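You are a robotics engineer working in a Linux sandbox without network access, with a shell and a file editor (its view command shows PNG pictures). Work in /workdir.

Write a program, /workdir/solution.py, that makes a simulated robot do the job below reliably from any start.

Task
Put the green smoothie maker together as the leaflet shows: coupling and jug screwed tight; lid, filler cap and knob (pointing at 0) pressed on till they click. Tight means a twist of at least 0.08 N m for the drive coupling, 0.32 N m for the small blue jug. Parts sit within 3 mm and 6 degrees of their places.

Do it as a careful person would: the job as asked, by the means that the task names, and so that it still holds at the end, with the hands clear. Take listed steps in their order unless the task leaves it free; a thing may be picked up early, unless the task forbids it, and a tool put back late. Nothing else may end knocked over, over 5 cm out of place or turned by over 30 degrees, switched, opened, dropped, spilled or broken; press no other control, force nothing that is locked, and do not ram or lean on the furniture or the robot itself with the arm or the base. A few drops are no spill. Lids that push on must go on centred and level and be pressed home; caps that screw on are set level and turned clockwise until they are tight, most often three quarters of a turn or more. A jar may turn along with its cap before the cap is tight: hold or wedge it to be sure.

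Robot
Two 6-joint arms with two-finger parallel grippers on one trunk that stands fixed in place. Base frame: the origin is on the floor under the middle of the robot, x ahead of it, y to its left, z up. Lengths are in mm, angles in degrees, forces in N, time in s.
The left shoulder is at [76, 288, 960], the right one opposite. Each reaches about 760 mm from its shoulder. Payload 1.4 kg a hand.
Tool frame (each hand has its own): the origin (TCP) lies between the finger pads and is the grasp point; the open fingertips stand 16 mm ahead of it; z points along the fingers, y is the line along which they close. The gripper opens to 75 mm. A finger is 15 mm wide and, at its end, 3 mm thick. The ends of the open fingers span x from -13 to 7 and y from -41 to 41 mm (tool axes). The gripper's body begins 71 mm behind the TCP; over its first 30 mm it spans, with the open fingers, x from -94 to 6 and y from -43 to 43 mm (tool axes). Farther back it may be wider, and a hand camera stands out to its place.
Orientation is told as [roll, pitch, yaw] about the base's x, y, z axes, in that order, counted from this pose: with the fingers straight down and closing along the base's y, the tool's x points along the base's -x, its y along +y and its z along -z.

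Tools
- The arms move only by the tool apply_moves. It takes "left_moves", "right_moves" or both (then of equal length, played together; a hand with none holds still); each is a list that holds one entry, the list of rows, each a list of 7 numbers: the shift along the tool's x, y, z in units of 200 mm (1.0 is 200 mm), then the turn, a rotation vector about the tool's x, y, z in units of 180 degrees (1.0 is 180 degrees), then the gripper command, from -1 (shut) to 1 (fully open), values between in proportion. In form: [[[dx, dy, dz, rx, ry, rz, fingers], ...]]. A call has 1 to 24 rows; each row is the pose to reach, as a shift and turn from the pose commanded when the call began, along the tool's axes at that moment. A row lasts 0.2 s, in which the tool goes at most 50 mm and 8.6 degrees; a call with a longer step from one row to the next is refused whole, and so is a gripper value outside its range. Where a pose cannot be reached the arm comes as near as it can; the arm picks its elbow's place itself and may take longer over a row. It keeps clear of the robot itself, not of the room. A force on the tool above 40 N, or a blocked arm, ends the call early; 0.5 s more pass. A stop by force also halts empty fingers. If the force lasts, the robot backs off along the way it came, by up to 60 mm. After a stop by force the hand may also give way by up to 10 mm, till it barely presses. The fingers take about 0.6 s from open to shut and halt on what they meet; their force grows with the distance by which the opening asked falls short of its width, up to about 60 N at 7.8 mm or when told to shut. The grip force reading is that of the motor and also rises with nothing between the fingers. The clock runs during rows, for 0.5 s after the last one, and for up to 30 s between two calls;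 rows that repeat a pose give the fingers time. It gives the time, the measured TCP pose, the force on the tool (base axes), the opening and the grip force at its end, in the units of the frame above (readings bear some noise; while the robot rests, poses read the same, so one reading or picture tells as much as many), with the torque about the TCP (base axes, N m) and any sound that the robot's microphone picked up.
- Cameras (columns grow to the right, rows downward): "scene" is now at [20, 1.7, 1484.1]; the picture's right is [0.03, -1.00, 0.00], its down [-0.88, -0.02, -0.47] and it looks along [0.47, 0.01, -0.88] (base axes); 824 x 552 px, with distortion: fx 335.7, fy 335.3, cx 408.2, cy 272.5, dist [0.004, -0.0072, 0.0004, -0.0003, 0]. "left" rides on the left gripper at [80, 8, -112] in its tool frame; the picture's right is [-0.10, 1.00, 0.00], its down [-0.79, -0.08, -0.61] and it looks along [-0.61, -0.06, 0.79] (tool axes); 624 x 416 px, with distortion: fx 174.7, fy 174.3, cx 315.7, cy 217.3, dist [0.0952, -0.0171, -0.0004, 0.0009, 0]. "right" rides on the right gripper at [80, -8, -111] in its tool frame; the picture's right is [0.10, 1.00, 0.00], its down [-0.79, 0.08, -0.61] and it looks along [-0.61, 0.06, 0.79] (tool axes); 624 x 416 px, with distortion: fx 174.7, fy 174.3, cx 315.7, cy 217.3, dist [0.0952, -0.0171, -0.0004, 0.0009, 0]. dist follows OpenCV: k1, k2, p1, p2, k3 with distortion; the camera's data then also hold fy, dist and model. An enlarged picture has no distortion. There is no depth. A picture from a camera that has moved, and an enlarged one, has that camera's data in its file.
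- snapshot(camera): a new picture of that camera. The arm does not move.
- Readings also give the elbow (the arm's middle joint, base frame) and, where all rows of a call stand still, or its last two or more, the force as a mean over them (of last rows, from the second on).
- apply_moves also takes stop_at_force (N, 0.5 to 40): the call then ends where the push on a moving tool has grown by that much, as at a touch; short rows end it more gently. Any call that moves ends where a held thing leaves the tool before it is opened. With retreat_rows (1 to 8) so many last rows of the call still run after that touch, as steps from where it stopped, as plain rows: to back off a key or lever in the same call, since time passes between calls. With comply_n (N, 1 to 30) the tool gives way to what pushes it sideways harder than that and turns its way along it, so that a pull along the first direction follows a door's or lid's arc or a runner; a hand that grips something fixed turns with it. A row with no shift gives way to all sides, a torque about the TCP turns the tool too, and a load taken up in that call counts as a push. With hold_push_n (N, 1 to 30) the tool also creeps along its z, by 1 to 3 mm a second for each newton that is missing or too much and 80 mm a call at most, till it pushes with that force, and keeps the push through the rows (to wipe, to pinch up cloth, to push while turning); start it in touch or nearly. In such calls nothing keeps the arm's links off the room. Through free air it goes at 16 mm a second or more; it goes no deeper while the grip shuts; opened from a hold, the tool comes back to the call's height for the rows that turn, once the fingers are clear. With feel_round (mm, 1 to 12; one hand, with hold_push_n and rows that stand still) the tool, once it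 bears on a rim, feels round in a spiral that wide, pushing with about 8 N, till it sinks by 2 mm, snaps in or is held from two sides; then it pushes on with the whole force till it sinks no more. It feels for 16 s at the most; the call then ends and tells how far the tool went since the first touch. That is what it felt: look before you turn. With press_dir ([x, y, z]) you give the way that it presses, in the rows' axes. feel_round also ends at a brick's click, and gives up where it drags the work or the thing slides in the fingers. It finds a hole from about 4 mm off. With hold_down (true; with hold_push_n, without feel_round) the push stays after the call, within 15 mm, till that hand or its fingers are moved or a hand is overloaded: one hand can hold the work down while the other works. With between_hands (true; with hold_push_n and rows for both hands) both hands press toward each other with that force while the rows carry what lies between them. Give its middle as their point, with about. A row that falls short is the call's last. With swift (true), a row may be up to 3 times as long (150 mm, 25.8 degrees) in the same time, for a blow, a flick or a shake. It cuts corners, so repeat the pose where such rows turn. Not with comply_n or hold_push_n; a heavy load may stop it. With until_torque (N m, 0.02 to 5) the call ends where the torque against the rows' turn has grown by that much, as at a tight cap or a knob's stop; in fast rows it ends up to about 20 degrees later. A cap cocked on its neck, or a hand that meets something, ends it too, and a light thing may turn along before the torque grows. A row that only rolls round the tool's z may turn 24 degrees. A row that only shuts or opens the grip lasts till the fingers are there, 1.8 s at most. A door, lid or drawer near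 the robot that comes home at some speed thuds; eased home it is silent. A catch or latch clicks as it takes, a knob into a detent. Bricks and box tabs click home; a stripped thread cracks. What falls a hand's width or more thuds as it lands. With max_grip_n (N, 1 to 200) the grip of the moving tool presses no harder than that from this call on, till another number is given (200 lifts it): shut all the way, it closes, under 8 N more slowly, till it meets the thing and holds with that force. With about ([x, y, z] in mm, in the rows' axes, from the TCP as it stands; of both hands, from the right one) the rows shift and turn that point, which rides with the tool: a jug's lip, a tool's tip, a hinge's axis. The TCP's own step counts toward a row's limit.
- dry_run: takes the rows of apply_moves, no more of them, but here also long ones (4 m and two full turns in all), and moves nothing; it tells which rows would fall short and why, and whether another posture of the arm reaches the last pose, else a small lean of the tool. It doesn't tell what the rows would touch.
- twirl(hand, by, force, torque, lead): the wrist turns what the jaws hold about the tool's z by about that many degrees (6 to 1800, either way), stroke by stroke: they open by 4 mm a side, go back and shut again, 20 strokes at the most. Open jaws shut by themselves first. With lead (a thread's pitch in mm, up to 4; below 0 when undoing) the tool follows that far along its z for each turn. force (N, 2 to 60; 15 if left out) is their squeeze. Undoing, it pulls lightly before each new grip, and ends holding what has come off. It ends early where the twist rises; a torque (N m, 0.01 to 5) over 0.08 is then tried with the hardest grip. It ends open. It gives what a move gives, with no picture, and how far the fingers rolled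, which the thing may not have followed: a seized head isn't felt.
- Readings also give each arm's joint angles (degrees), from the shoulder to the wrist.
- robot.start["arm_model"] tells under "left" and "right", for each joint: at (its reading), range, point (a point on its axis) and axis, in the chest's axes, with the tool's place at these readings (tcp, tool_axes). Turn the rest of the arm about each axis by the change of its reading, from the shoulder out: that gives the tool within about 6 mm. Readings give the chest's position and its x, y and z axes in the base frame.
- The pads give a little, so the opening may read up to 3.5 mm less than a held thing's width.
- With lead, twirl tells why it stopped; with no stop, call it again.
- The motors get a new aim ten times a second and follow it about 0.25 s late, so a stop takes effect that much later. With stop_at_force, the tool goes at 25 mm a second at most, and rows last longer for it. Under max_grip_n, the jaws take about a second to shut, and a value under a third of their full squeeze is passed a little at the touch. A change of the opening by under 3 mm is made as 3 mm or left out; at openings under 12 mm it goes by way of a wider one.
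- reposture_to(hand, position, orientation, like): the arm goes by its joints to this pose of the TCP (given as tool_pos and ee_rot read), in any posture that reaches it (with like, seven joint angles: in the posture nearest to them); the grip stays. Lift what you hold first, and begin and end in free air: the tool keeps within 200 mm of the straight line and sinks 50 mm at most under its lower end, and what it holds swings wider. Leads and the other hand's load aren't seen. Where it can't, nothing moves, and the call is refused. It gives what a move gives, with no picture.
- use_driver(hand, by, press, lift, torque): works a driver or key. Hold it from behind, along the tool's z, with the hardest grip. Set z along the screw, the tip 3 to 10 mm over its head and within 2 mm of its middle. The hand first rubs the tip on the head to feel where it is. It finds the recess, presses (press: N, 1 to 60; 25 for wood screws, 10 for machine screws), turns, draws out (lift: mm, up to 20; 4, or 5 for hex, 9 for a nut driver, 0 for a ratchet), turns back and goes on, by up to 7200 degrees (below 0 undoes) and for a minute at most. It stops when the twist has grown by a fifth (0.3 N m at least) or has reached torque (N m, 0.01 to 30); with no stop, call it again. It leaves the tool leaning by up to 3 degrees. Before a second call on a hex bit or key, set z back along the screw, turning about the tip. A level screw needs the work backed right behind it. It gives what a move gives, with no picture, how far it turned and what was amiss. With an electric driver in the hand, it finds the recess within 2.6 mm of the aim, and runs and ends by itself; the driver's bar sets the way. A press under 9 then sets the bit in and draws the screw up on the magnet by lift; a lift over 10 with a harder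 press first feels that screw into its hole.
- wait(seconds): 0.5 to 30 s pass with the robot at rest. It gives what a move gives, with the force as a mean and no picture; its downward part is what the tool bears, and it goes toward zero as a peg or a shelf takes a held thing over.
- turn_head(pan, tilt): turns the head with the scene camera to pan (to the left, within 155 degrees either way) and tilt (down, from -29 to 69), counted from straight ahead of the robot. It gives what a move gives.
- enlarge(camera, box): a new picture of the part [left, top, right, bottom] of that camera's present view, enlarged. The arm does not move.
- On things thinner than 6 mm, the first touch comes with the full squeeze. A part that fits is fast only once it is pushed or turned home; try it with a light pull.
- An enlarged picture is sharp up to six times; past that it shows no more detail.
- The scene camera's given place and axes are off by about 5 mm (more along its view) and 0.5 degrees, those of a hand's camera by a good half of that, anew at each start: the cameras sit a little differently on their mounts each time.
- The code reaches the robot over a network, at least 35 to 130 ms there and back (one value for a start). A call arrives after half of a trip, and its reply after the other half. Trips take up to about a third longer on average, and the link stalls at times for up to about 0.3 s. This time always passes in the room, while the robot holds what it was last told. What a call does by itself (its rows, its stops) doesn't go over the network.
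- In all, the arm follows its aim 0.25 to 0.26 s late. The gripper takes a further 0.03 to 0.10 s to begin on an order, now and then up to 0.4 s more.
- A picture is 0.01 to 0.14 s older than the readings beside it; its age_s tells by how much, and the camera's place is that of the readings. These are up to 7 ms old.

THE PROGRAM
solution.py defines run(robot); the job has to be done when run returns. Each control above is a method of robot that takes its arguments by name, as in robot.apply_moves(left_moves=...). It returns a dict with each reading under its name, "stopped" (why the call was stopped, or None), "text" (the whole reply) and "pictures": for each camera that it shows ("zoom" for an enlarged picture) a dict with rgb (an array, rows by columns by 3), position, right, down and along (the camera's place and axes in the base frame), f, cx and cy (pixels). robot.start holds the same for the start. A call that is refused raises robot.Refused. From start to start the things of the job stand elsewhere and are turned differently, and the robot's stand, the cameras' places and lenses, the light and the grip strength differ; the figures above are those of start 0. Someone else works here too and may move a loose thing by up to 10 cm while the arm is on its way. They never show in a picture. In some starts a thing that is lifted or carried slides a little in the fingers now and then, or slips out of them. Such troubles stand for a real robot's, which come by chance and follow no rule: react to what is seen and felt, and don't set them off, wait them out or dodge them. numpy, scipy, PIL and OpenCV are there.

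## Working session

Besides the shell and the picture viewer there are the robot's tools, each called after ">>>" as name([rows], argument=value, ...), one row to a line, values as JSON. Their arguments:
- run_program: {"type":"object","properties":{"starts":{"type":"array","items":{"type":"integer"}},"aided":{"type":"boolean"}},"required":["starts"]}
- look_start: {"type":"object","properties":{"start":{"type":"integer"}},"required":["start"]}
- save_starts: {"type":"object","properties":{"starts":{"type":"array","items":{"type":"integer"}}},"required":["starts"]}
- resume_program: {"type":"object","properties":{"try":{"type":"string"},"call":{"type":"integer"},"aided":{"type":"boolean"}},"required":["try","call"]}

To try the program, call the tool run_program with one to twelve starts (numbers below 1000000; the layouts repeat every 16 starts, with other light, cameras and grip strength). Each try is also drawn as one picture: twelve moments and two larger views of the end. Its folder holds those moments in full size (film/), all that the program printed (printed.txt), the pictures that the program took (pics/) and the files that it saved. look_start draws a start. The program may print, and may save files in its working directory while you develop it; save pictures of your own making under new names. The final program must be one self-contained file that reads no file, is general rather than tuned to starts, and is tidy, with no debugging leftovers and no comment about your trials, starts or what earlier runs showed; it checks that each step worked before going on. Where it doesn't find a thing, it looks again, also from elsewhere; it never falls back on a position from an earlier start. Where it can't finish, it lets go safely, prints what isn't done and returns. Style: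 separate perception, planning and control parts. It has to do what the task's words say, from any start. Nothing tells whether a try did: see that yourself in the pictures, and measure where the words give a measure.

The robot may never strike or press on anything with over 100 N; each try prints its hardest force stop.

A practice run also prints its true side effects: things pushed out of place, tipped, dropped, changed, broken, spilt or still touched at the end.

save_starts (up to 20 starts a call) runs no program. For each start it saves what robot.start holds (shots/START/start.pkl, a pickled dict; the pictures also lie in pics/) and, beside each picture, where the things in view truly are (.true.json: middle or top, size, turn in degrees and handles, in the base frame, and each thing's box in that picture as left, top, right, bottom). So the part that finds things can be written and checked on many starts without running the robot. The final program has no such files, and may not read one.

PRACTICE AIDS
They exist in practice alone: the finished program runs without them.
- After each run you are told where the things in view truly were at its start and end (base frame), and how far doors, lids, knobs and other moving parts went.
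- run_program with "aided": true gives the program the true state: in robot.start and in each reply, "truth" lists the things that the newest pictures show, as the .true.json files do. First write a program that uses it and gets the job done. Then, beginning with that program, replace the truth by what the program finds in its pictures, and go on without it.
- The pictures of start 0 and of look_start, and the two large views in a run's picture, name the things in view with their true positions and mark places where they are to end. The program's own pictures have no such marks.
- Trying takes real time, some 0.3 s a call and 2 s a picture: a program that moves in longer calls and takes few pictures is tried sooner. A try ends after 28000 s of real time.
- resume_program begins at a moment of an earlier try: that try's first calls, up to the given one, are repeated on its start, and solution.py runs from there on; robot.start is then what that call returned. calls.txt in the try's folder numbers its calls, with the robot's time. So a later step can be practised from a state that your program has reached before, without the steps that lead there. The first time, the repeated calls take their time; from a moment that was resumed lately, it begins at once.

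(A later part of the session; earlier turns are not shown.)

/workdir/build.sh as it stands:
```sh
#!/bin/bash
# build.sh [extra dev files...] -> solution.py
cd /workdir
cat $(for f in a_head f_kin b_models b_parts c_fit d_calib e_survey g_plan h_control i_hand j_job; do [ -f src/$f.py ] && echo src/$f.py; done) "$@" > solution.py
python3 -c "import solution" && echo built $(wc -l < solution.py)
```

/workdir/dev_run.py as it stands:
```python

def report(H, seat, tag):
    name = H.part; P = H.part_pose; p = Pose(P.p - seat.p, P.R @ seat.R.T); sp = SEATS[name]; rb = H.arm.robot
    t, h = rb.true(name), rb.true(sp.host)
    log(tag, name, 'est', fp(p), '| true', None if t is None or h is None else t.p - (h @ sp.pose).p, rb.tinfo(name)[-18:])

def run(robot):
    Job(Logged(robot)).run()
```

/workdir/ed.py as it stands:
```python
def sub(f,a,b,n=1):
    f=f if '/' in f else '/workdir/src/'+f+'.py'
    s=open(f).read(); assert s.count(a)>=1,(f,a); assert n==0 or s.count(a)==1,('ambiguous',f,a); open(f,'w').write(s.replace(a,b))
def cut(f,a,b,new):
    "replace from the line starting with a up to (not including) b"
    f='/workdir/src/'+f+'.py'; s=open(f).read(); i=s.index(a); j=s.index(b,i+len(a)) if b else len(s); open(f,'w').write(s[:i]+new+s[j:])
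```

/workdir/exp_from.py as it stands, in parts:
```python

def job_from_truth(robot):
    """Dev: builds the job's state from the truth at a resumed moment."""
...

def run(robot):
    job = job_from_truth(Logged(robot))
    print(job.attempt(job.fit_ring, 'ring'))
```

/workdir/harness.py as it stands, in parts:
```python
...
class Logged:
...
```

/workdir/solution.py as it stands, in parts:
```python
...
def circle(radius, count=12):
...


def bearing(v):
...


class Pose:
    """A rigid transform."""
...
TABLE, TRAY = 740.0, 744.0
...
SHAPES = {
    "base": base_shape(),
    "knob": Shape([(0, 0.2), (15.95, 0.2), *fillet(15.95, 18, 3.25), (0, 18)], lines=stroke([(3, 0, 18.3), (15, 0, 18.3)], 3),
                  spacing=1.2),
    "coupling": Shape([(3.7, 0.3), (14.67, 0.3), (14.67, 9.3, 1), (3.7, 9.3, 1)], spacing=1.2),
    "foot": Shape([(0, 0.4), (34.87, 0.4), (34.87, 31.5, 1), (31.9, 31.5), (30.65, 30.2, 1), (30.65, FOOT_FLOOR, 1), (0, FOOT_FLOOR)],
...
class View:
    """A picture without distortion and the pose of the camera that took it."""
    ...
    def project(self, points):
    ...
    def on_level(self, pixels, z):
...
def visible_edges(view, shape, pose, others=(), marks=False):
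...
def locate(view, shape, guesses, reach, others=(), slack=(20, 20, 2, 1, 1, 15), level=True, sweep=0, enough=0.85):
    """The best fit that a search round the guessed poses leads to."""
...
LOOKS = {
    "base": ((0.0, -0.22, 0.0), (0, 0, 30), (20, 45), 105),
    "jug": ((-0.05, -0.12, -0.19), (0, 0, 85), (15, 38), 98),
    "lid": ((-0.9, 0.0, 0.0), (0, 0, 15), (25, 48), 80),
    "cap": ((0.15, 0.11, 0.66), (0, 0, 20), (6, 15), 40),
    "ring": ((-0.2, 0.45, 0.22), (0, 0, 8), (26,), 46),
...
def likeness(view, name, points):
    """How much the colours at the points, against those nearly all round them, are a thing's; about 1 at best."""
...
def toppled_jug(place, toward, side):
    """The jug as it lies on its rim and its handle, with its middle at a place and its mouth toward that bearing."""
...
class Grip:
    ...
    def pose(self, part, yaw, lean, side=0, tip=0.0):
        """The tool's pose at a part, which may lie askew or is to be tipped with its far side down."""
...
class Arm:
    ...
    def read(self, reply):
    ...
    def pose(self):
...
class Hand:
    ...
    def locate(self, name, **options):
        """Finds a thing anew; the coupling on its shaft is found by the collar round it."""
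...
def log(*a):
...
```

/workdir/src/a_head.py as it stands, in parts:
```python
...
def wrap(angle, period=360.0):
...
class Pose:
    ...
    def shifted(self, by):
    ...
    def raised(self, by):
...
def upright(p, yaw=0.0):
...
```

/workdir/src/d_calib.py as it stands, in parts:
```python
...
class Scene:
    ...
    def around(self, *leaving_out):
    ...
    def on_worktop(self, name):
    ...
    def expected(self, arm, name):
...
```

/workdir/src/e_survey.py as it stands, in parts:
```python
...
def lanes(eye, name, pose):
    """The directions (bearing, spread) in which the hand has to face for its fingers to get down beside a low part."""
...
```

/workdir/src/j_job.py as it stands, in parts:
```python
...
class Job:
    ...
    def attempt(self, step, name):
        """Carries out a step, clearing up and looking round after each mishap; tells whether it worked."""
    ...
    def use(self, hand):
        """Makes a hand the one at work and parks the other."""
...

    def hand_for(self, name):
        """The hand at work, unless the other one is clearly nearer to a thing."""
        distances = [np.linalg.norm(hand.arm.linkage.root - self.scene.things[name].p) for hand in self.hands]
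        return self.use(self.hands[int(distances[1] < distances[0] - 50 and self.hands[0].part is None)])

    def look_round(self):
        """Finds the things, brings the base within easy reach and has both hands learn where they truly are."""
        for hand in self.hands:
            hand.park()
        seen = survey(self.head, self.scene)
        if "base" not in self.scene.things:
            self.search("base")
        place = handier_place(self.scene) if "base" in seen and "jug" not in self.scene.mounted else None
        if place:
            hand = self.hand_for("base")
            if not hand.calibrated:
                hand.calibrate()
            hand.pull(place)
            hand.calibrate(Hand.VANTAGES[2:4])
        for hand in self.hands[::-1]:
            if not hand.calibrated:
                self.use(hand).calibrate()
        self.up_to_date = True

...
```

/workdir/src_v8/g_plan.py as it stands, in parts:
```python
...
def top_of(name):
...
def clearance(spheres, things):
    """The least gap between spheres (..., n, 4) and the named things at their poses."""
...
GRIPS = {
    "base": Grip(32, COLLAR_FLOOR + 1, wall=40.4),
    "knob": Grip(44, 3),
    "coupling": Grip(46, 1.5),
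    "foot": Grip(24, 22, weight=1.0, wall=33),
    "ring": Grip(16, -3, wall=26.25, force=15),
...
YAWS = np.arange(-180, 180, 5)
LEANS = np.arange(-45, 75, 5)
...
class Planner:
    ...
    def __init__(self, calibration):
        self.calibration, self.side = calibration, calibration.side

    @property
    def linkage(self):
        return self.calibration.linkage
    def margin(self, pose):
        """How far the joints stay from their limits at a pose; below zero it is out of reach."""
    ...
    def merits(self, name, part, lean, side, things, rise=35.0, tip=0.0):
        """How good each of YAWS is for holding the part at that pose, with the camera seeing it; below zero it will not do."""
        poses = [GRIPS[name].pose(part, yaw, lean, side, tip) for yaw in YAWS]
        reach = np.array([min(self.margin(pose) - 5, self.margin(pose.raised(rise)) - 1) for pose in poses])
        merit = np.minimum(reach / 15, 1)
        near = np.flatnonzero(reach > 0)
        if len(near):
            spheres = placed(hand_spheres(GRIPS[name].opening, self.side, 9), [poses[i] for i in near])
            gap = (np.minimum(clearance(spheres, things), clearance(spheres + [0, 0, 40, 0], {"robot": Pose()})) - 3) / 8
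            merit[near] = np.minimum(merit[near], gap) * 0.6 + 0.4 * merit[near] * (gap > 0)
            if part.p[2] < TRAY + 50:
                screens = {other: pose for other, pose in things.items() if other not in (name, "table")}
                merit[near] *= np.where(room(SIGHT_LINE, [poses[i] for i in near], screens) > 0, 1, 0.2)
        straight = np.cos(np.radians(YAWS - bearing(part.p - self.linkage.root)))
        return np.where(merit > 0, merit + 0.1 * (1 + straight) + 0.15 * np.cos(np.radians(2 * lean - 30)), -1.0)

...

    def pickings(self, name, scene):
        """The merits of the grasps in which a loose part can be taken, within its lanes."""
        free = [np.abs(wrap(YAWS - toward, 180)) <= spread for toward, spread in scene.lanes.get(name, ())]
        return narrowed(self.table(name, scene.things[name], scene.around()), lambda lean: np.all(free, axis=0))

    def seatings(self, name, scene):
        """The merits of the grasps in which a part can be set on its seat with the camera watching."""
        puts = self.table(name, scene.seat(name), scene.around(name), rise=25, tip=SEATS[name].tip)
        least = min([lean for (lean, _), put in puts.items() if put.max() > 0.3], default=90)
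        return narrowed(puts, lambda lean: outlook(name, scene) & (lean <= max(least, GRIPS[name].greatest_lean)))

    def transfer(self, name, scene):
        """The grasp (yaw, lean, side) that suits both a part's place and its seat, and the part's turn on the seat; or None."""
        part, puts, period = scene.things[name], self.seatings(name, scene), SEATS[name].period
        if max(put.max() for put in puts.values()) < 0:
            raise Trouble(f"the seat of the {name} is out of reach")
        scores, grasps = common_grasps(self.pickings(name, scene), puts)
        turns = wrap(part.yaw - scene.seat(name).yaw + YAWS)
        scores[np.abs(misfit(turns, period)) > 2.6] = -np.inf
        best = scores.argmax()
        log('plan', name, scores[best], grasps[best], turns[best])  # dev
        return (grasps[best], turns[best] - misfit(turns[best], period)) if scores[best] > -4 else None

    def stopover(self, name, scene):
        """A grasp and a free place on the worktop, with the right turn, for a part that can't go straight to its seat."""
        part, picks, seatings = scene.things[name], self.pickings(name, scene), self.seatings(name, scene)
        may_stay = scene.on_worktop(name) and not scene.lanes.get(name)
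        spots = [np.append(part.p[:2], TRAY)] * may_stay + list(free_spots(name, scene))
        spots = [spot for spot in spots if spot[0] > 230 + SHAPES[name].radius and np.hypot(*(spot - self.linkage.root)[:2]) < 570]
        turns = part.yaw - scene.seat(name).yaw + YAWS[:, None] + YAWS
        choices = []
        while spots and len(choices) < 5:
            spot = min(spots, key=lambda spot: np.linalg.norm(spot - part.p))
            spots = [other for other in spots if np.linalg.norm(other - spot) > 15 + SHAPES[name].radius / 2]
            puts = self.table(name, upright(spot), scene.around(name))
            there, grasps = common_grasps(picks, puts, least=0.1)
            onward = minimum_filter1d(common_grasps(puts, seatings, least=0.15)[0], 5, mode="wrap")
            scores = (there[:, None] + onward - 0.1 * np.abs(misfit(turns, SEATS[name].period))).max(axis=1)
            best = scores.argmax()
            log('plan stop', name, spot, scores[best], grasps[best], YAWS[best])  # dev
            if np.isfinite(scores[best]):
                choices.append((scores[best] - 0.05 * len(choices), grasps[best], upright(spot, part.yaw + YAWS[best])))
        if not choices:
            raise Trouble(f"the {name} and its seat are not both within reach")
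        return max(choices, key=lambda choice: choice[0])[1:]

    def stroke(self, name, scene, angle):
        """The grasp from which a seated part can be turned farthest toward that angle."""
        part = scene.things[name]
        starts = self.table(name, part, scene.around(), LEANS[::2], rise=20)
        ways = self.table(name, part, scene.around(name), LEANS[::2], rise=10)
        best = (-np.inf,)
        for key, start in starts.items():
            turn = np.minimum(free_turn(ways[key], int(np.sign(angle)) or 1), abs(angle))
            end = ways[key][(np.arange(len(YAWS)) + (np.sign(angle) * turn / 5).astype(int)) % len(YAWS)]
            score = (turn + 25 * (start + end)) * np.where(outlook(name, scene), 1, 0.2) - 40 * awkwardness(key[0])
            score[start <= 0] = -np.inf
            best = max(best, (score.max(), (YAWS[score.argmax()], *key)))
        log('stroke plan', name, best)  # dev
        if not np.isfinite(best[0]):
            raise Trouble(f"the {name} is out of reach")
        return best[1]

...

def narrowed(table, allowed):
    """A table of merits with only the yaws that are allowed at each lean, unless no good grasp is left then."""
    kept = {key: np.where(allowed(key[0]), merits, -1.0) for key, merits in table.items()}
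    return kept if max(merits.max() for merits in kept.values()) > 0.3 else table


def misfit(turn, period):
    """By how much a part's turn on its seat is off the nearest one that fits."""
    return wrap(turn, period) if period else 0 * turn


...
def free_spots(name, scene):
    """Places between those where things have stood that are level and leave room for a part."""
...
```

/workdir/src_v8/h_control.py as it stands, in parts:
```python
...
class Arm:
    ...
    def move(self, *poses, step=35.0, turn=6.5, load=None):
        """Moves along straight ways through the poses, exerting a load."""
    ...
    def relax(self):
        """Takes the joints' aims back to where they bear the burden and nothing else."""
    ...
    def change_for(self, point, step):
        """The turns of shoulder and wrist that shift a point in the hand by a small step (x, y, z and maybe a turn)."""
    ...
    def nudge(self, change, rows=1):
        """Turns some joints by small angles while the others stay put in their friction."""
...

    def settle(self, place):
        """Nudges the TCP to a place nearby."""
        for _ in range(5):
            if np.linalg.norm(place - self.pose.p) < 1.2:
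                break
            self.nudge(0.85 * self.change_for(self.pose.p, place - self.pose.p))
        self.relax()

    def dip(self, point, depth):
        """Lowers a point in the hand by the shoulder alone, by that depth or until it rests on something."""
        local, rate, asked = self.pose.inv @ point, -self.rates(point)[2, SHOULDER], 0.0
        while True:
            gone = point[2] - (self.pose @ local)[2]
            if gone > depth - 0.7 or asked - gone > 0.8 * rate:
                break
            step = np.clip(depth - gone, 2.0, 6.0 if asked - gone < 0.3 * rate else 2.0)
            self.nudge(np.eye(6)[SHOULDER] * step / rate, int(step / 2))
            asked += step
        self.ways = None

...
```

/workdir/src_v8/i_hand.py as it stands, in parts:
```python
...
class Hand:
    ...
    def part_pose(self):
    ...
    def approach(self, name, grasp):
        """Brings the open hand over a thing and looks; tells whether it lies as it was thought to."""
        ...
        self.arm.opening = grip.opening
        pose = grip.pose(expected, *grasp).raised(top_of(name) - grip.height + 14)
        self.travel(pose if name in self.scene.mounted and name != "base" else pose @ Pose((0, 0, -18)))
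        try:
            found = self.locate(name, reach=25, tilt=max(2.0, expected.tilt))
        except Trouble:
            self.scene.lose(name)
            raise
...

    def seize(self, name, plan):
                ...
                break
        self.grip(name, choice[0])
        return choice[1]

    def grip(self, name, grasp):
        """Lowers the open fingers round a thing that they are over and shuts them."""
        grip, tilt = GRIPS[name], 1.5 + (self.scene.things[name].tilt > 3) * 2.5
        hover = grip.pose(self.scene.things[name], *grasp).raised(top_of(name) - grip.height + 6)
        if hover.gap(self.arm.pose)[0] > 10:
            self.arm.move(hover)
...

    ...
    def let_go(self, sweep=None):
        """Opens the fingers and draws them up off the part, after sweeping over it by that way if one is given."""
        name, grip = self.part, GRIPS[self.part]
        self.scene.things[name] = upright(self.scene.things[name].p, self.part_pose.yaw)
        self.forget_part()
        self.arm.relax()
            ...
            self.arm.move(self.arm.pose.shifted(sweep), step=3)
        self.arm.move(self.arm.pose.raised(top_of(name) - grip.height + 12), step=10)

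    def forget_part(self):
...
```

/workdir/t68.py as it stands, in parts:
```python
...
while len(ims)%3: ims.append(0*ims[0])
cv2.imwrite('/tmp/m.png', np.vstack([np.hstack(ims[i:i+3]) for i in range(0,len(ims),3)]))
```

```bash
cd /workdir; cat > t73.py <<'E'
import sys, glob, pickle, cv2, time, re, numpy as np
from solution import *
def load(f):
    d = pickle.load(open(f,'rb'))
    return View(dict(f=d['f'], cx=d['c'][0], cy=d['c'][1], rgb=cv2.imdecode(d['png'],1)), Pose(*d['cam']))
for run_ in sys.argv[1:]:
  for d in sorted(glob.glob('runs/'+run_)):
    fs=sorted(glob.glob(d+'/dbg/*findjug.pkl')); L=[l for l in open(d+'/log.txt') if l.startswith('find jug')]
    out=[]
    for f,l in list(zip(fs,L))[:14]:
        q0=float(l.split(' q ')[1].split()[0])
        if q0>0.6 or (q0>0.45 and out): continue
        place=np.array([*map(float,re.findall(r'\[(.*?)\]',l)[0].split()),TRAY]); v=load(f); t=time.time(); r=[]
        for side in (-1,1):
            g=[toppled_jug(place,a,side) for a in range(0,360,15)]
            r.append(locate(v,SHAPES['jug'],g,70,slack=(10,10,10,6,6,20),sweep=30,enough=.75))
        b=max(r,key=lambda x:x.quality)
        out.append('%s %.2f>%.2f/%.2f %s ax%.0f l%.1f %.0fs'%(f.split('/')[-1][:3],q0,r[0].quality,r[1].quality,np.round(b.pose.p),bearing(b.pose.R[:,2]),likeness(v,'jug',b.pose@[LOOKS['jug'][1]])[0],time.time()-t))
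    if out: print(d[5:],*out,sep='\n   ',flush=True)
E
OMP_NUM_THREADS=1 python3 t73.py '035_start*' '028_start124' > /tmp/a.txt & OMP_NUM_THREADS=1 python3 t73.py '036_start*' > /tmp/b.txt; wait; cat /tmp/a.txt /tmp/b.txt
```

```text
035_start160
   002 0.54>0.45/0.46 [ 666. -195.  783.] ax-13 l0.3 1s
035_start164
   002 0.56>0.53/0.53 [ 568. -406.  786.] ax-41 l0.2 1s
035_start167
   002 0.53>0.39/0.38 [ 525. -276.  784.] ax-32 l0.2 1s
035_start169
   002 0.55>0.47/0.47 [ 569. -349.  788.] ax-28 l0.2 1s
035_start171
   113 0.00>0.53/0.51 [ 528. -384.  789.] ax-42 l0.2 1s
   114 0.00>0.53/0.52 [ 528. -384.  789.] ax-42 l0.2 1s
   115 0.00>0.53/0.51 [ 528. -383.  789.] ax-42 l0.2 1s
035_start174
   002 0.00>0.34/0.36 [ 482. -265.  784.] ax-16 l0.0 1s
028_start124
   117 0.00>0.81/0.81 [ 531. -376.  781.] ax-113 l0.5 1s
   123 0.00>0.79/0.82 [ 532. -377.  780.] ax-113 l0.5 1s
   126 0.00>0.43/0.46 [ 526. -377.  780.] ax-118 l0.6 1s
   127 0.00>0.38/0.39 [ 489. -604.  783.] ax60 l0.1 1s
   128 0.00>0.37/0.41 [ 540. -371.  782.] ax-121 l0.3 1s
   129 0.00>0.39/0.40 [ 408. -280.  783.] ax91 l-0.8 1s
   130 0.00>0.42/0.37 [ 378. -323.  782.] ax-29 l-0.5 1s
   132 0.00>0.78/0.82 [ 532. -377.  780.] ax-113 l0.5 1s
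   135 0.00>0.42/0.50 [ 529. -382.  774.] ax-117 l0.6 2s
   136 0.00>0.38/0.43 [ 511. -616.  786.] ax61 l-0.2 1s
   137 0.00>0.41/0.46 [ 532. -372.  780.] ax-118 l0.3 1s
036_start176
   002 0.56>0.48/0.49 [ 655. -186.  786.] ax-12 l0.3 1s
036_start179
   140 0.00>0.44/0.66 [ 711. -141.  795.] ax59 l0.7 1s
   141 0.00>0.68/0.68 [ 713. -141.  793.] ax59 l0.7 1s
   145 0.00>0.65/0.67 [ 711. -141.  795.] ax59 l0.7 1s
   146 0.00>0.68/0.67 [ 711. -141.  795.] ax59 l0.7 1s
   152 0.00>0.66/0.67 [ 713. -141.  793.] ax59 l0.7 1s
   155 0.00>0.71/0.67 [ 705. -137.  800.] ax58 l0.4 1s
   156 0.00>0.29/0.30 [ 739. -122.  782.] ax60 l-0.5 1s
   157 0.23>0.60/0.57 [ 711. -138.  791.] ax60 l-0.2 1s
   158 0.00>0.45/0.48 [ 718. -144.  787.] ax90 l-0.2 1s
   159 0.00>0.45/0.41 [ 744. -192.  788.] ax90 l0.4 1s
   160 0.29>0.45/0.46 [798.  68. 779.] ax-107 l0.5 1s
036_start187
   126 0.00>0.83/0.84 [ 586. -326.  776.] ax-136 l0.9 1s
   127 0.00>0.80/0.84 [ 586. -326.  775.] ax-136 l0.9 1s
   133 0.00>0.82/0.83 [ 586. -326.  775.] ax-136 l0.9 1s
   136 0.00>0.74/0.75 [ 583. -321.  780.] ax-135 l0.7 1s
   137 0.30>0.57/0.52 [ 584. -328.  779.] ax-134 l0.4 1s
   143 0.00>0.81/0.83 [ 586. -326.  775.] ax-136 l0.9 1s
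   146 0.00>0.72/0.73 [ 583. -321.  780.] ax-135 l0.8 1s
   147 0.30>0.59/0.52 [ 585. -325.  779.] ax-134 l0.4 1s
   153 0.00>0.82/0.83 [ 586. -326.  775.] ax-136 l0.9 1s
   156 0.00>0.46/0.74 [ 583. -321.  780.] ax-135 l0.7 1s
   157 0.33>0.67/0.51 [ 586. -325.  778.] ax-133 l0.3 1s
```

```bash
cd /workdir; cat > t74.py <<'E'
import sys, glob, pickle, cv2, time, re, numpy as np
from solution import *
from t73 import load
ims=[]
for f,place in (('runs/036_start187/dbg/126_findjug.pkl',None),('runs/028_start124/dbg/117_findjug.pkl',None),('runs/036_start179/dbg/141_findjug.pkl',None)):
    v=load(f); place=v.on_level(v.size/2,TRAY+75)
    for side in (-1,1):
        fit=locate(v,SHAPES['jug'],[toppled_jug(place,a,side) for a in range(0,360,15)],70,slack=(10,10,10,6,6,20),sweep=30,enough=.75); P=fit.pose
        im=v.rgb[...,::-1].copy(); p,_=visible_edges(v,SHAPES['jug'],P)
        for u in v.project(P@p): cv2.circle(im,tuple(np.round(u).astype(int)),1,(255,0,255),-1)
        cv2.putText(im,'%d %.2f %s'%(side,fit.quality,np.round(P.R[:,0],2)),(5,25),0,.8,(0,255,255),2)
        ims.append(cv2.resize(im,(480,320)))
cv2.imwrite('/tmp/m.png',np.vstack([np.hstack(ims[i::2]) for i in range(2)]))
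E
python3 - <<'E'
import sys; sys.argv=['x']; exec(open('/workdir/t74.py').read())
E
```

```text
(no output)
```

View /tmp/m.png

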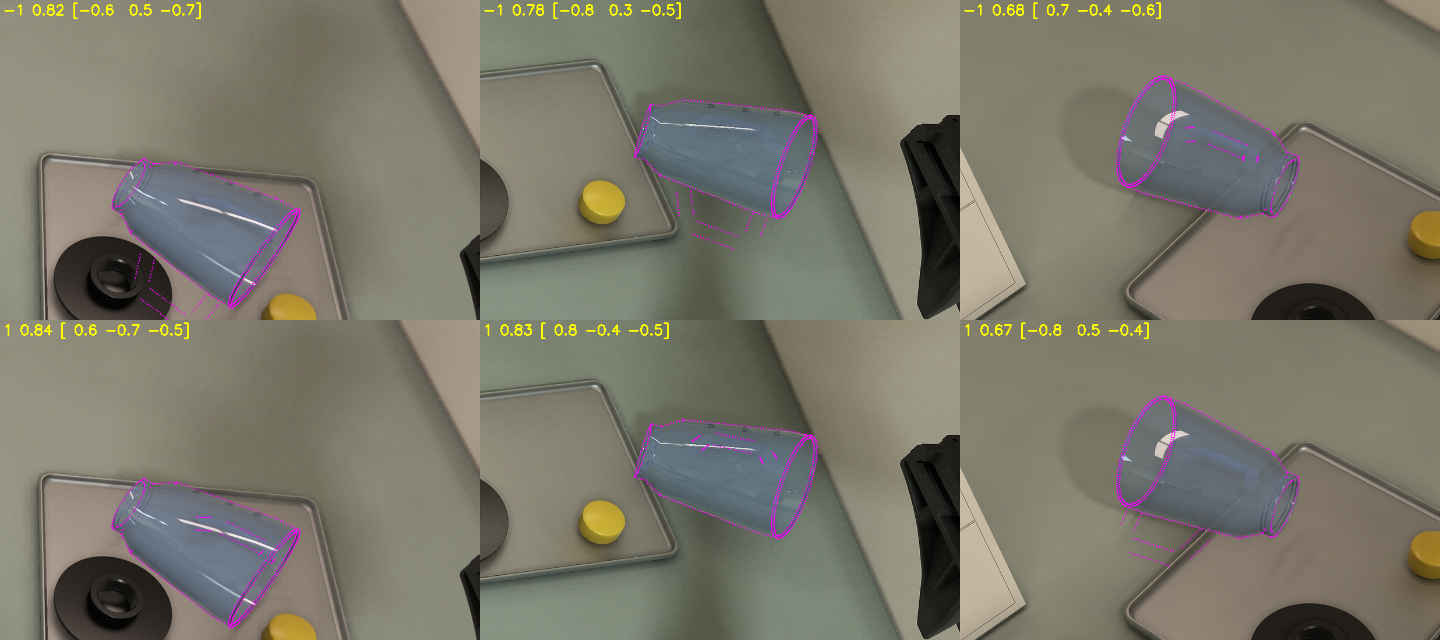

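```bash
cd /workdir; cat > e2.py <<'E'
from ed import *
# ---- planner
sub('g_plan','''        self.calibration, self.side = calibration, calibration.side

''','''        self.calibration, self.side = calibration, calibration.side
        self.failures = {}

''')
sub('g_plan','''        reach = np.array([min(self.margin(pose) - 5, self.margin(pose.raised(rise)) - 1) for pose in poses])
''','''        reach = np.array([min(self.margin(pose) - 5, self.margin(pose.shifted(rise * part.outward)) - 1) for pose in poses])
''')
sub('g_plan','''            gap = (np.minimum(clearance(spheres, things), clearance(spheres + [0, 0, 40, 0], {"robot": Pose()})) - 3) / 8
''','''            withdrawn = clearance(spheres + [*40 * part.outward, 0], things if part.toppled else {"robot": Pose()})
            gap = (np.minimum(clearance(spheres, things), withdrawn) - 3) / 8
''')
cut('g_plan','    def pickings(','    def seatings(','''    def grasps(self, name, scene, **options):
        """The merits of the grasps on a part where it is; those like one that has failed on it count less."""
        table = self.table(name, scene.things[name], scene.around(), **options)
        for failed_yaw, failed_lean, _ in self.failures.get(name, ()):
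            for (lean, _), merits in table.items():
                merits[(np.abs(wrap(YAWS - failed_yaw)) < 12) & (abs(lean - failed_lean) < 12) & (merits > 0)] *= 0.2
        return table

    def pickings(self, name, scene):
        """The merits of the grasps in which a loose part can be taken, as nearly as can be within its lanes."""
        astray = np.zeros(len(YAWS))
        for toward, spread in scene.lanes.get(name, ()):
            astray = np.maximum(astray, np.abs(wrap(YAWS - toward, 180)) - spread)
        return narrowed(self.grasps(name, scene), *(lambda lean, most=most: astray <= most for most in (0, 5, 10, 20)))

''')
sub('g_plan','''        starts = self.table(name, part, scene.around(), LEANS[::2], rise=20)
''','''        starts = self.grasps(name, scene, leans=LEANS[::2], rise=20)
''')
cut('g_plan','def narrowed(','def misfit(','''def narrowed(table, *rules):
    """A table of merits with only the yaws that a rule allows at each lean, by the first rule that leaves a good grasp."""
    for allowed in rules:
        kept = {key: np.where(allowed(key[0]), merits, -1.0) for key, merits in table.items()}
        if max(merits.max() for merits in kept.values()) > 0.3:
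            return kept
    return table


''')
sub('g_plan','''        may_stay = scene.on_worktop(name) and not scene.lanes.get(name)
        spots = [np.append(part.p[:2], TRAY)] * may_stay + list(free_spots(name, scene))
        spots = [spot for spot in spots if spot[0] > 230 + SHAPES[name].radius and np.hypot(*(spot - self.linkage.root)[:2]) < 570]
''','''        spots = [spot for spot in free_spots(name, scene) if spot[0] > 230 + SHAPES[name].radius]
        if scene.on_worktop(name) and not scene.lanes.get(name):
            spots.append(np.append(scene.stands.get(name, part.p)[:2] if part.toppled else part.p[:2], TRAY))
        spots = [spot for spot in spots if np.hypot(*(spot - self.linkage.root)[:2]) < 600]
''')
# ---- hand
sub('i_hand','''        pose = grip.pose(expected, *grasp).raised(top_of(name) - grip.height + 14)
''','''        pose = grip.pose(expected, *grasp).shifted((top_of(name) - grip.height + 14) * expected.outward)
''')
sub('i_hand','tilt=max(2.0, expected.tilt))','tilt=4.0 if expected.toppled else max(2.0, expected.tilt))')
sub('i_hand','''        self.grip(name, choice[0])
        return choice[1]
''','''        self.planner.failures.setdefault(name, []).append(choice[0])
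        self.grip(name, choice[0])
        self.planner.failures[name].pop()
        return choice[1]
''')
sub('i_hand','''        grip, tilt = GRIPS[name], 1.5 + (self.scene.things[name].tilt > 3) * 2.5
        hover = grip.pose(self.scene.things[name], *grasp).raised(top_of(name) - grip.height + 6)
''','''        grip, part = GRIPS[name], self.scene.things[name]
        hover, tilt = grip.pose(part, *grasp).shifted((top_of(name) - grip.height + 6) * part.outward), 1.5 + 2.5 * (part.tilt > 3)
''')
sub('i_hand','''        name, grip = self.part, GRIPS[self.part]
        self.scene.things[name] = upright(self.scene.things[name].p, self.part_pose.yaw)
''','''        name, grip, part = self.part, GRIPS[self.part], self.part_pose
        self.scene.things[name] = part if part.toppled else upright(self.scene.things[name].p, part.yaw)
''')
sub('i_hand','''        self.arm.move(self.arm.pose.raised(top_of(name) - grip.height + 12), step=10)
''','''        self.arm.move(self.arm.pose.shifted((top_of(name) - grip.height + 12) * part.outward), step=10)
''')
sub('h_control','''            if np.linalg.norm(place - self.pose.p) < 1.2:
''','''            if not 1.2 < np.linalg.norm(place - self.pose.p) < 12:
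''')
E
python3 e2.py; ./build.sh harness.py dev_run.py; grep -n "TROUBLE" runs/036_start187/log.txt | head -3; grep -n -B8 -A12 "TROUBLE" runs/036_start187/log.txt | head -40 | cut -c1-190; grep -n -A6 "TROUBLE jug" runs/028_start124/log.txt | head -12 | cut -c1-170
```

```text
built 2341
597:TROUBLE foot the foot is not where it was
727:TROUBLE jug stopped in row 5 (right hand): the held thing left the tool
743:TROUBLE jug the jug is not where it was
589-look coupling [514.4 -79.4 833.4] yaw -12.6 tilt 0.1 q 0.90 147 moved [-0.4 -0.  -1.9] true coupling [512. -77. 832.] yaw -99.0 tilt 0
590-examine coupling [ 0.5 -0.3  0.3] yaw 158.5 tilt 0.3 coupling [512. -77. 832.] yaw -99.0 tilt 0 base [512.1 -77.4 740. ] yaw -171.0 tilt 0
591-DONE coupling
592-plan foot 1.311792758486008 (np.int64(15), np.int64(35), -1) 0.897185174294151
593-  #431 t535.0 apply  l rows 16 p[566.3 150.1 821.9] F[ 0.6 -1.4  1.1] T[0.0, -0.01, -0.01] w23.8/0 
594-look foot [577.9 184.2 742.2] yaw -10.4 tilt 0.2 q 0.20 363 moved [ 3.5  1.3 -1.8] true foot [543. 238. 744.] yaw 4.0 tilt 0
595-  #433 t537.2 apply  l rows 3 p[566.2 150.3 821.6] F[-1.  -0.3  0.1] T[0.01, 0.02, 0.01] w23.8/0 
596-look foot [578.3 184.5 741.9] yaw -10.5 tilt 0.2 q 0.18 363 moved [ 3.9  1.6 -2.1] true foot [543. 238. 744.] yaw 4.0 tilt 0
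597:TROUBLE foot the foot is not where it was
598-  #435 t543.3 apply  l rows 21 p[227.4 431.6 998.7] F[0.3 1.  0.2] T[0.05, -0.01, 0.02] w23.8/0 
599-  #436 t544.2 repos {'hand': 'left', 'position': [227.4, 431.6, 998.7], 'orientation': [0.0, -1.0, 0.9], 'like': [-32.4, -5.7, 0.0, 105.6, 79.2, 89.5, -31.5]} l rows 0 p[227.8 431.7 998.
600-  #437 t545.0 repos {'hand': 'right', 'position': [220.4, -442.5, 1000.8], 'orientation': [-4.4, -4.1, -0.1], 'like': [-34.0, -10.2, 0.0, 108.7, 75.6, 91.4, -33.8]} r rows 0 p[ 217.7 -44
601-  #438 t546.2 turn_ {'pan': 0, 'tilt': 57} 
602-find base [515.4 -79.8] [516.6 -78.9 735.7] yaw -171.8 tilt 0.4 q 0.95 true base [512.1 -77.4 740. ] yaw -171.0 tilt 0
603-find jug [ 559.4 -423.4] [ 559.3 -423.4  738.7] yaw -96.2 tilt 0.4 q 0.84 true jug [ 554.6 -419.7  744. ] yaw -97.0 tilt 0
604-find lid [ 481.8 -298.6] [ 481.8 -298.6  740.2] yaw 0.0 tilt 0.4 q 0.95 true lid [ 478. -297.  744.] yaw -97.0 tilt 0
605-find cap [ 437.  -457.5] [ 437.  -457.5  740.8] yaw -5.1 tilt 0.2 q 0.99 true cap [ 434. -456.  744.] yaw -97.0 tilt 0
606-find ring [565.3  80.5] [565.4  80.5 749.8] yaw -0.0 tilt 0.4 q 0.93 true ring [560.  82. 752.] yaw -88.0 tilt 0
607-lanes ring [(3, 15)]
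608-find foot [ 170. -459.] [ 119.2 -454.3  743.5] yaw 16.1 tilt 0.1 q 0.00 true foot [543. 238. 744.] yaw 4.0 tilt 0
609-find foot [179. 456.] [130.6 460.5 744. ] yaw -12.1 tilt 0.0 q 0.00 true foot [543. 238. 744.] yaw 4.0 tilt 0
--
719-reach jug [-0.6 -0.1 -2.3]
720-  #534 t649.9 apply {'max_grip_n': 200} r rows 1 p[ 567.9 -369.3  899.1] F[-0.1 -0.7 -0.3] T[0.1, -0.06, 0.0] w3.5/54 
721-look jug [ 558.8 -419.   742.1] yaw -94.8 tilt 0.8 q 0.82 526 moved [-0.2  0.1  1.2] true jug [ 555.2 -419.6  744. ] yaw -96.0 tilt 0
722-  #536 t651.7 apply  r rows 3 p[ 567.9 -368.5  920.5] F[ 0.7  0.2 -2.2] T[0.11, -0.03, 0.02] w3.5/54 
723-  #538 t652.7 apply  r rows 1 p[ 567.7 -369.2  920.9] F[ 0.1  0.8 -2.4] T[0.13, -0.04, 0.0] w3.5/55 
724-held jug [ 559.3 -419.3  764. ] yaw -94.8 tilt 0.9 q 0.83 526 moved [ 0.  -0.1 -0. ] true jug [ 555.2 -419.6  764. ] yaw -96.0 tilt 0
725-  #540 t655.1 apply  r rows 22 p[ 581.3 -371.8  986.8] F[ 1.7 -0.1  0.4] T[-0.05, 0.01, 0.01] w0.0/42 stopped in row 5 (right hand): the held thing left the tool; the commanded pose is n
726-  #541 t656.0 repos {'hand': 'right', 'position': [581.3, -371.8, 986.8], 'orientation': [0.5, -32.6, -15.6], 'like': [-7.2, 39.1, 0.0, 53.6, 54.9, 94.0, 7.1]} r rows 0 p[ 581.2 -371.7  
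727:TROUBLE jug stopped in row 5 (right hand): the held thing left the tool
728-  #542 t657.0 apply  r rows 1 p[ 581.3 -371.6  986.7] F[0.3 0.2 0. ] T[-0.01, -0.02, -0.04] w24.2/0 
729-  #543 t660.7 apply  r rows 15 p[ 221.1 -442.9 1000.4] F[ 2.7 -0.9  2. ] T[0.02, 0.0, 0.0] w24.2/0 
730-  #544 t661.6 repos {'hand': 'right', 'position': [221.1, -442.9, 1000.4], 'orientation': [-4.0, -4.4, -0.2], 'like': [-34.3, -10.0, 0.0, 108.6, 75.6, 90.9, -34.0]} r rows 0 p[ 221.  -44
731-  #545 t662.4 repos {'hand': 'left', 'position': [228.6, 432.5, 999.3], 'orientation': [-0.1, -1.0, 0.6], 'like': [-32.4, -5.3, 0.0, 105.1, 79.5, 89.3, -31.9]} l rows 0 p[228.  431.8 998
732-  #546 t663.6 turn_ {'pan': 0, 'tilt': 57} 
733-find base [514.8 -80.4] [517.  -79.  734.8] yaw -171.8 tilt 0.5 q 0.80 true base [512.1 -77.4 740. ] yaw -171.0 tilt 0
734-find jug [ 580.6 -424.3] [ 470.1 -313.6  743.5] yaw -102.8 tilt 0.2 q 0.00 true jug [ 525.2 -371.5  687. ] yaw -50.0 tilt 83
735-find jug [ 497. -360.] [ 464.5 -309.2  742.9] yaw -101.8 tilt 0.2 q 0.00 true jug [ 525.2 -371.5  687. ] yaw -50.0 tilt 83
736-find lid [ 481.8 -298.6] [ 476.7 -294.3  740.2] yaw 0.0 tilt 0.4 q 0.95 true lid [ 473. -293.  744.] yaw -95.0 tilt 0
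663:TROUBLE jug stopped in row 4 (right hand): the held thing left the tool
664-  #483 t576.2 apply  r rows 1 p[ 565.3 -316.4  976.1] F[-0.3 -0.5 -0.2] T[0.02, -0.03, -0.02] w23.9/0 
665-  #484 t579.6 apply  r rows 14 p[ 229.6 -434.   999.8] F[0.  0.3 0.3] T[0.0, 0.02, -0.01] w23.9/0 
666-  #485 t580.7 turn_ {'pan': 0, 'tilt': 57} 
667-find base [410.   3.] [468.6  -3.5 738.2] yaw 173.4 tilt 0.3 q 0.93 true base [461.2  -2.3 740. ] yaw 173.0 tilt 0
668-find jug [ 467. -426.] [ 434.9 -371.9  743.3] yaw 13.0 tilt 0.2 q 0.00 true jug [ 488.8 -440.2  684. ] yaw -27.0 tilt 84
669-find lid [ 458. -171.] [ 460.9 -164.7  745. ] yaw 0.5 tilt 0.1 q 0.91 true lid [ 453. -163.  744.] yaw -82.0 tilt 0
--
676:TROUBLE jug the jug is not where it was
677-  #496 t601.9 apply  r rows 21 p[ 231.6 -434.3  998.5] F[ 1.2 -0.9 -0.2] T[-0.03, -0.02, 0.01] w39.9/0 
678-  #497 t603.0 turn_ {'pan': 0, 'tilt': 57} 
679-find base [410.   3.] [468.6  -3.5 738.1] yaw 173.4 tilt 0.2 q 0.93 true base [461.2  -2.3 740. ] yaw 173.0 tilt 0
```

```bash
cd /workdir; cat > e3.py <<'E'
from ed import *
cut('j_job','    def hand_for(','    def look_round(','''    def hand_for(self, name):
        """The hand at work, unless the other one is clearly nearer to a thing; for a toppled one, the hand with the better grasp."""
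        if self.scene.things[name].toppled:
            return self.use(max(self.hands, key=lambda hand: best_merit(hand.planner.grasps(name, self.scene))))
        distances = [np.linalg.norm(hand.arm.linkage.root - self.scene.things[name].p) for hand in self.hands]
        return self.use(self.hands[int(distances[1] < distances[0] - 50 and self.hands[0].part is None)])

''')
sub('g_plan','''def narrowed(''','''def best_merit(table):
    return max(merits.max() for merits in table.values())


def narrowed(''')
sub('g_plan','if max(merits.max() for merits in kept.values()) > 0.3:','if best_merit(kept) > 0.3:')
sub('g_plan','if max(put.max() for put in puts.values()) < 0:','if best_merit(puts) < 0:')
E
python3 e3.py
python3 - <<'E'
s=open('/workdir/exp_from.py').read()
s=s[:s.index('def run(robot):')]
open('/workdir/exp_from.py','w').write(s)
E
cat > exp11.py <<'E'

def run(robot):
    job = job_from_truth(Logged(robot))
    job.scene.stands['jug'] = np.array([559.3, -423.4, 744])
    print(job.attempt(job.screw_on, 'jug'))
E
./build.sh harness.py exp_from.py exp11.py
```

```text
built 2360
```

>>> resume_program(try="036_start187", call=545, aided=true)

```text
start 187: the program crashed; ended at 833 s after 100 calls; force stops 0; side effects: mini jug is still touched; picture: runs/042_start187/film.png
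truly, at the start (base frame, mm): green motor base middle [492.0, -121.0, 792.0], turned -82.0 degrees; jug foot middle [568.0, 185.0, 760.0], turned 5.0 degrees; sealing ring middle [560.0, 82.0, 754.0], turned -88.0 degrees; speed knob middle [431.0, 264.0, 753.0], turned 93.0 degrees; drive coupling middle [465.0, 79.0, 750.0], turned -88.0 degrees; small blue jug middle [552.0, -441.0, 819.0], turned 83.0 degrees; small black lid middle [478.0, -297.0, 759.0], turned -97.0 degrees; yellow filler cap middle [434.0, -456.0, 758.0], turned -97.0 degrees; baking tray middle [514.0, -380.0, 746.0], turned -97.0 degrees; baking tray middle [518.0, 141.0, 746.0], turned -88.0 degrees
truly, at the end (base frame, mm): green motor base middle [477.0, -83.0, 792.0], turned -81.0 degrees; jug foot middle [513.0, -76.0, 848.0], turned -81.0 degrees; sealing ring middle [513.0, -76.0, 854.0], turned -108.0 degrees; speed knob middle [419.0, -91.0, 783.0], turned -82.0 degrees; small blue jug middle [544.0, -49.0, 949.0], turned -134.0 degrees; small black lid middle [471.0, -289.0, 759.0], turned -95.0 degrees; yellow filler cap middle [433.0, -458.0, 758.0], turned -99.0 degrees; baking tray middle [518.0, 141.0, 746.0], turned -88.0 degrees; baking tray middle [514.0, -380.0, 746.0], turned -97.0 degrees; leaflet middle [841.0, 97.0, 873.0], turned -74.0 degrees
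jug: the fingers do not get down to the jug
Traceback (most recent call last):
  File "solution.py", line 2360, in run
    print(job.attempt(job.screw_on, 'jug'))
          ~~~~~~~~~~~^^^^^^^^^^^^^^^^^^^^^
  File "solution.py", line 2121, in attempt
    step(name)
    ~~~~^^^^^^
  File "solution.py", line 2266, in screw_on
    hand, stop = self.bring(name), np.inf
                 ~~~~~~~~~~^^^^^^
  File "solution.py", line 2195, in bring
    hand.set_in(turn)
    ~~~~~~~~~~~^^^^^^
  File "solution.py", line 1957, in set_in
    self.steer(seat)
    ~~~~~~~~~~^^^^^^
  File "solution.py", line 1973, in steer
    if self.gauge(seat)[2] < spec.entry - 1.5:
       ~~~~~~~~~~^^^^^^
  File "solution.py", line 1933, in gauge
    report(self, seat, 'gauge')  # dev
    ^^^^^^
NameError: name 'report' is not defined. Did you mean: 'repr'?
```

```bash
cd /workdir; python3 - <<'E'
s=open('/workdir/dev_run.py').read(); print(repr(s[:60]))
h=open('/workdir/harness.py').read(); print('def report' in h)
if 'def report' in s:
    i=s.index('def report'); j=s.index('def run'); open('/workdir/harness.py','a').write('\n'+s[i:j]); open('/workdir/dev_run.py','w').write('\n'+s[j:])
E
grep -v "^cal\|look base\|^find [blc]" runs/042_start187/log.txt | sed -n '/^plan/,$p' | cut -c1-175 | head -60; ls runs/042_start187/dbg/*jug.jpg | tr '\n' ' '
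```

```text
'\ndef report(H, seat, tag):\n    name = H.part; P = H.part_pos'
False
plan jug 1.5591794703775932 (np.int64(-60), np.int64(25), 1) 100.79386830320152
  #44 t747.5 apply  r rows 24 p[ 450.6 -492.8  871.3] F[0.1 0.  0.5] T[0.01, 0.03, -0.02] w39.8/0 
  #45 t750.4 apply  r rows 11 p[ 436.4 -472.5  864.3] F[0.  0.  0.2] T[-0.02, 0.01, -0.04] w39.8/0 
look jug [ 580.7 -317.6  777.9] yaw -65.2 tilt 81.8 q 0.76 579 moved [-5.3  8.8  2.5] true jug [ 525.2 -371.5  687. ] yaw -50.0 tilt 83
plan jug 1.5575930316568676 (np.int64(-60), np.int64(25), 1) 111.0939937478388
  #47 t756.1 apply  r rows 2 p[ 433.9 -462.2  866.6] F[ 0.7 -0.6 -1.5] T[-0.03, -0.02, -0.02] w39.8/0 
look jug [ 581.3 -317.3  779.6] yaw -65.1 tilt 81.8 q 0.77 571 moved [0.5 0.3 1.7] true jug [ 525.2 -371.5  687. ] yaw -50.0 tilt 83
  #49 t759.3 apply  r rows 1 p[ 459.3 -451.6  871. ] F[-1.1  1.2  1.6] T[-0.02, -0.05, -0.01] w39.8/0 
look jug [ 580.8 -317.6  778.9] yaw -65.5 tilt 81.9 q 0.74 556 moved [-0.5 -0.3 -0.7] true jug [ 525.2 -371.5  687. ] yaw -50.0 tilt 83
  #51 t761.2 apply  r rows 4 p[ 473.9 -431.6  866.6] F[ 1.  -1.3  0.2] T[0.0, 0.01, 0.03] w39.8/0 
  #52 t762.1 apply  r rows 1 p[ 472.1 -431.3  862.9] F[-1.3  0.2  0.8] T[0.02, 0.05, -0.04] w39.8/0 
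  #53 t762.9 apply  r rows 1 p[ 472.1 -432.1  863.8] F[ 0.1  0.3 -0.7] T[0.01, 0.02, -0.01] w39.8/0 
  #54 t764.2 apply  r rows 3 p[ 469.6 -427.8  866.5] F[ 0.5 -0.8  0.2] T[0.04, -0.02, -0.04] w39.8/0 right hand out of reach, approached as far as the arm can: row 3 (row 3: j
  #55 t765.0 repos {'hand': 'right', 'position': [469.6, -427.8, 866.5], 'orientation': [88.0, -9.1, -70.3], 'like': [-39.9, 49.7, 0.0, 131.8, -87.7, 30.8, 77.5]} r rows 0 p[ 
  #56 t766.9 apply  r rows 6 p[ 439.4 -403.5  874.8] F[ 1.4 -0.7 -2.5] T[-0.07, 0.0, -0.04] w39.8/0 
  #57 t767.8 apply  r rows 1 p[ 439.5 -403.6  873.8] F[-0.4  0.4 -0.8] T[-0.02, -0.02, -0.03] w39.8/0 
reach jug [-37.1  29.5  14.9]
TROUBLE jug the fingers do not get down to the jug
  #58 t773.4 apply  r rows 24 p[ 299.3 -437.4  950.8] F[ 0.5 -0.2 -0.3] T[0.03, 0.02, -0.02] w39.8/0 
  #59 t775.4 apply  r rows 7 p[ 222.5 -443.7 1003.1] F[-1.2 -0.6 -1.4] T[0.02, -0.06, 0.01] w39.8/0 
  #60 t776.4 repos {'hand': 'right', 'position': [222.5, -443.7, 1003.1], 'orientation': [-3.5, -4.4, -0.2], 'like': [-34.6, -9.4, 0.0, 107.5, 76.3, 90.4, -34.3]} r rows 0 p[ 
  #61 t777.2 repos {'hand': 'left', 'position': [227.1, 433.2, 1000.3], 'orientation': [0.4, -0.7, 0.8], 'like': [-32.4, -5.4, 0.0, 105.0, 79.6, 90.0, -31.6]} l rows 0 p[226.2
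  #62 t778.4 turn_ {'pan': 0, 'tilt': 57} 
find jug [ 580.8 -317.6] [ 560.9 -270.9  744.4] yaw 134.9 tilt 0.8 q 0.00 true jug [ 507.7 -374.4  687. ] yaw -73.0 tilt 83
find jug [ 476. -363.] [ 582.2 -353.7  775.5] yaw -98.1 tilt 82.8 q 0.88 true jug [ 507.7 -374.4  687. ] yaw -73.0 tilt 83
plan jug 0.771003892328798 (np.int64(-5), np.int64(-20), 1) 128.20927621244647
  #70 t795.0 apply  r rows 24 p[ 377.5 -403.2  837.4] F[-0.3 -1.  -0.2] T[-0.01, 0.0, 0.0] w39.8/0 
  #71 t796.0 apply  r rows 2 p[ 375.5 -397.4  836.4] F[-0.3  0.3  1.1] T[-0.01, 0.04, 0.01] w39.8/0 
look jug [ 577.8 -348.   777.3] yaw -97.8 tilt 81.4 q 0.74 339 moved [-4.4  5.7  1.8] true jug [ 507.7 -374.4  687. ] yaw -73.0 tilt 83
  #73 t798.4 apply  r rows 1 p[ 399.7 -373.9  842.2] F[-0.8 -0.4  0.7] T[0.04, 0.0, 0.08] w39.8/0 
look jug [ 578.4 -348.5  778.5] yaw -97.9 tilt 81.5 q 0.71 371 moved [ 0.7 -0.5  1.2] true jug [ 507.7 -374.4  687. ] yaw -73.0 tilt 83
  #75 t800.9 apply  r rows 4 p[ 422.  -364.2  839.7] F[-1.2  1.  -0.2] T[-0.04, -0.02, -0.02] w39.8/0 
  #76 t801.7 apply  r rows 1 p[ 420.6 -363.6  835.8] F[ 0.3 -0.2  1. ] T[0.05, 0.04, 0.03] w39.8/0 
  #77 t802.5 apply  r rows 1 p[ 422.1 -363.8  838.5] F[ 0.  -0.9 -1.6] T[0.0, 0.05, -0.02] w39.8/0 
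  #78 t803.4 apply  r rows 1 p[ 422.1 -367.   838.4] F[ 0.   0.4 -1.1] T[-0.03, -0.03, 0.02] w39.8/0 
  #79 t804.4 apply  r rows 1 p[ 419.7 -365.5  835.1] F[ 0.  -0.2 -1.5] T[-0.03, -0.02, 0.0] w39.8/0 
  #80 t805.3 apply  r rows 1 p[ 421.  -366.   837.2] F[-0.2  1.   0.5] T[0.0, 0.03, -0.01] w39.8/0 
  #81 t806.2 apply  r rows 1 p[ 420.9 -365.   836.8] F[0.1 0.7 0.1] T[0.03, 0.01, -0.01] w39.8/0 
reach jug [-0.5  0.1 -0.1]
  #82 t807.4 apply {'max_grip_n': 200} r rows 1 p[ 419.5 -363.8  836.2] F[-0.1  0.8  0.5] T[0.1, -0.07, 0.07] w5.5/54 
look jug [ 582.6 -345.1  779.7] yaw -88.5 tilt 79.2 q 0.68 400 moved [4.2 3.3 1.2] true jug [ 512.  -372.7  695. ] yaw -71.0 tilt 79
  #84 t809.6 apply  r rows 3 p[ 420.7 -364.4  863.7] F[ 0.2  1.2 -3.3] T[0.07, 0.13, 0.0] w5.5/54 
held jug [ 583.7 -346.6  805.3] yaw -88.5 tilt 78.5 q 0.68 396 moved [-0.9 -1.1 -2.3] true jug [ 512.4 -373.6  721. ] yaw -72.0 tilt 79
  #86 t816.2 apply  r rows 24 p[ 479.1 -262.1 1024.5] F[-1.6  0.5 -3.7] T[-0.02, 0.15, 0.01] w5.5/54 
  #87 t821.2 apply  r rows 24 p[ 490.1 -110.2 1049. ] F[-0.9 -0.5 -2.3] T[0.03, -0.03, 0.02] w5.1/54 right hand out of reach, approached as far as the arm can: row 22 (row 22:
  #88 t822.1 repos {'hand': 'right', 'position': [490.1, -110.2, 1049.0], 'orientation': [-14.7, 13.7, 120.0], 'like': [34.1, 35.4, 0.0, 47.2, 83.3, 104.3, -89.5]} r rows 0 p[
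held jug [555.9 -69.7 892.9] yaw 38.9 tilt 7.6 q 0.77 413 moved [ 0.4 -9.5 -0.8] true jug [542.1 -81.2 882. ] yaw 38.0 tilt 8
  #91 t826.3 apply  r rows 4 p[ 494.2  -93.3 1044.3] F[ 0.9  0.6 -1.7] T[0.06, -0.04, -0.04] w5.1/54 right hand out of reach, approached as far as the arm can: row 3 (row 3: j
  #92 t827.2 repos {'hand': 'right', 'position': [494.2, -93.3, 1044.3], 'orientation': [-13.6, 14.6, 126.5], 'like': [35.3, 37.1, 0.0, 45.5, 83.1, 103.9, -94.7]} r rows 0 p[ 
held jug [553.6 -49.5 886.9] yaw 45.2 tilt 6.7 q 0.79 412 moved [0.3 0.  0.2] true jug [540.5 -60.9 877. ] yaw 44.0 tilt 7
  #95 t829.4 apply  r rows 4 p[ 496.7  -87.9 1041.2] F[ 1.2  0.8 -1.7] T[0.01, -0.03, -0.01] w5.1/54 right hand out of reach, approached as far as the arm can: row 3 (row 3: j
  #96 t830.3 repos {'hand': 'right', 'position': [496.7, -87.9, 1041.2], 'orientation': [-13.3, 14.8, 128.1], 'like': [35.6, 38.2, 0.0, 44.6, 83.0, 103.8, -95.9]} r rows 0 p[ 
held jug [555.  -43.5 882.2] yaw 46.7 tilt 6.3 q 0.80 413 moved [ 0.1 -0.1 -0. ] true jug [542.1 -54.5 873. ] yaw 46.0 tilt 7
  #99 t832.7 apply  r rows 4 p[ 486.3  -95.5 1034.2] F[ 1.1  0.1 -0.7] T[0.0, -0.03, 0.01] w5.1/54 
runs/042_start187/dbg/002_findjug.jpg runs/042_start187/dbg/015_jug.jpg runs/042_start187/dbg/016_jug.jpg runs/042_start187/dbg/017_jug.jpg runs/042_start187/dbg/019_findjug.jpg runs/042_start187/dbg/020_findjug.jpg runs/042_start187/dbg/023_jug.jpg runs/042_start187/dbg/024_jug.jpg runs/042_start187/dbg/025_jug.jpg runs/042_start187/dbg/026_jug.jpg runs/042_start187/dbg/028_jug.jpg runs/042_start187/dbg/030_jug.jpg runs/042_start187/dbg/032_jug.jpg 
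```

```bash
cd /workdir; grep "#87 " runs/042_start187/log.txt | cut -c100-400; cat > e4.py <<'E'
from ed import *
cut('h_control','    def settle(','    def dip(','''    def settle(self, place):
        """Nudges the TCP to a place nearby, as long as small turns of the joints will do."""
        for _ in range(5):
            step = place - self.pose.p
            change = 0.85 * self.change_for(self.pose.p, step)
            if not 1.2 < np.linalg.norm(step) < 12 or np.abs(change).max() > 4:
                break
            self.nudge(change)
        self.relax()

''')
sub('g_plan','''if scores[best] > -4 else None''','''if scores[best] > -4 and not part.toppled else None''')
E
python3 e4.py; ./build.sh harness.py exp_from.py exp11.py
```

```text
4 right hand out of reach, approached as far as the arm can: row 22 (row 22: joint 4 at its end (1 is at the shoulder); short by 9.0 mm and 4.0 degrees)
built 2368
```

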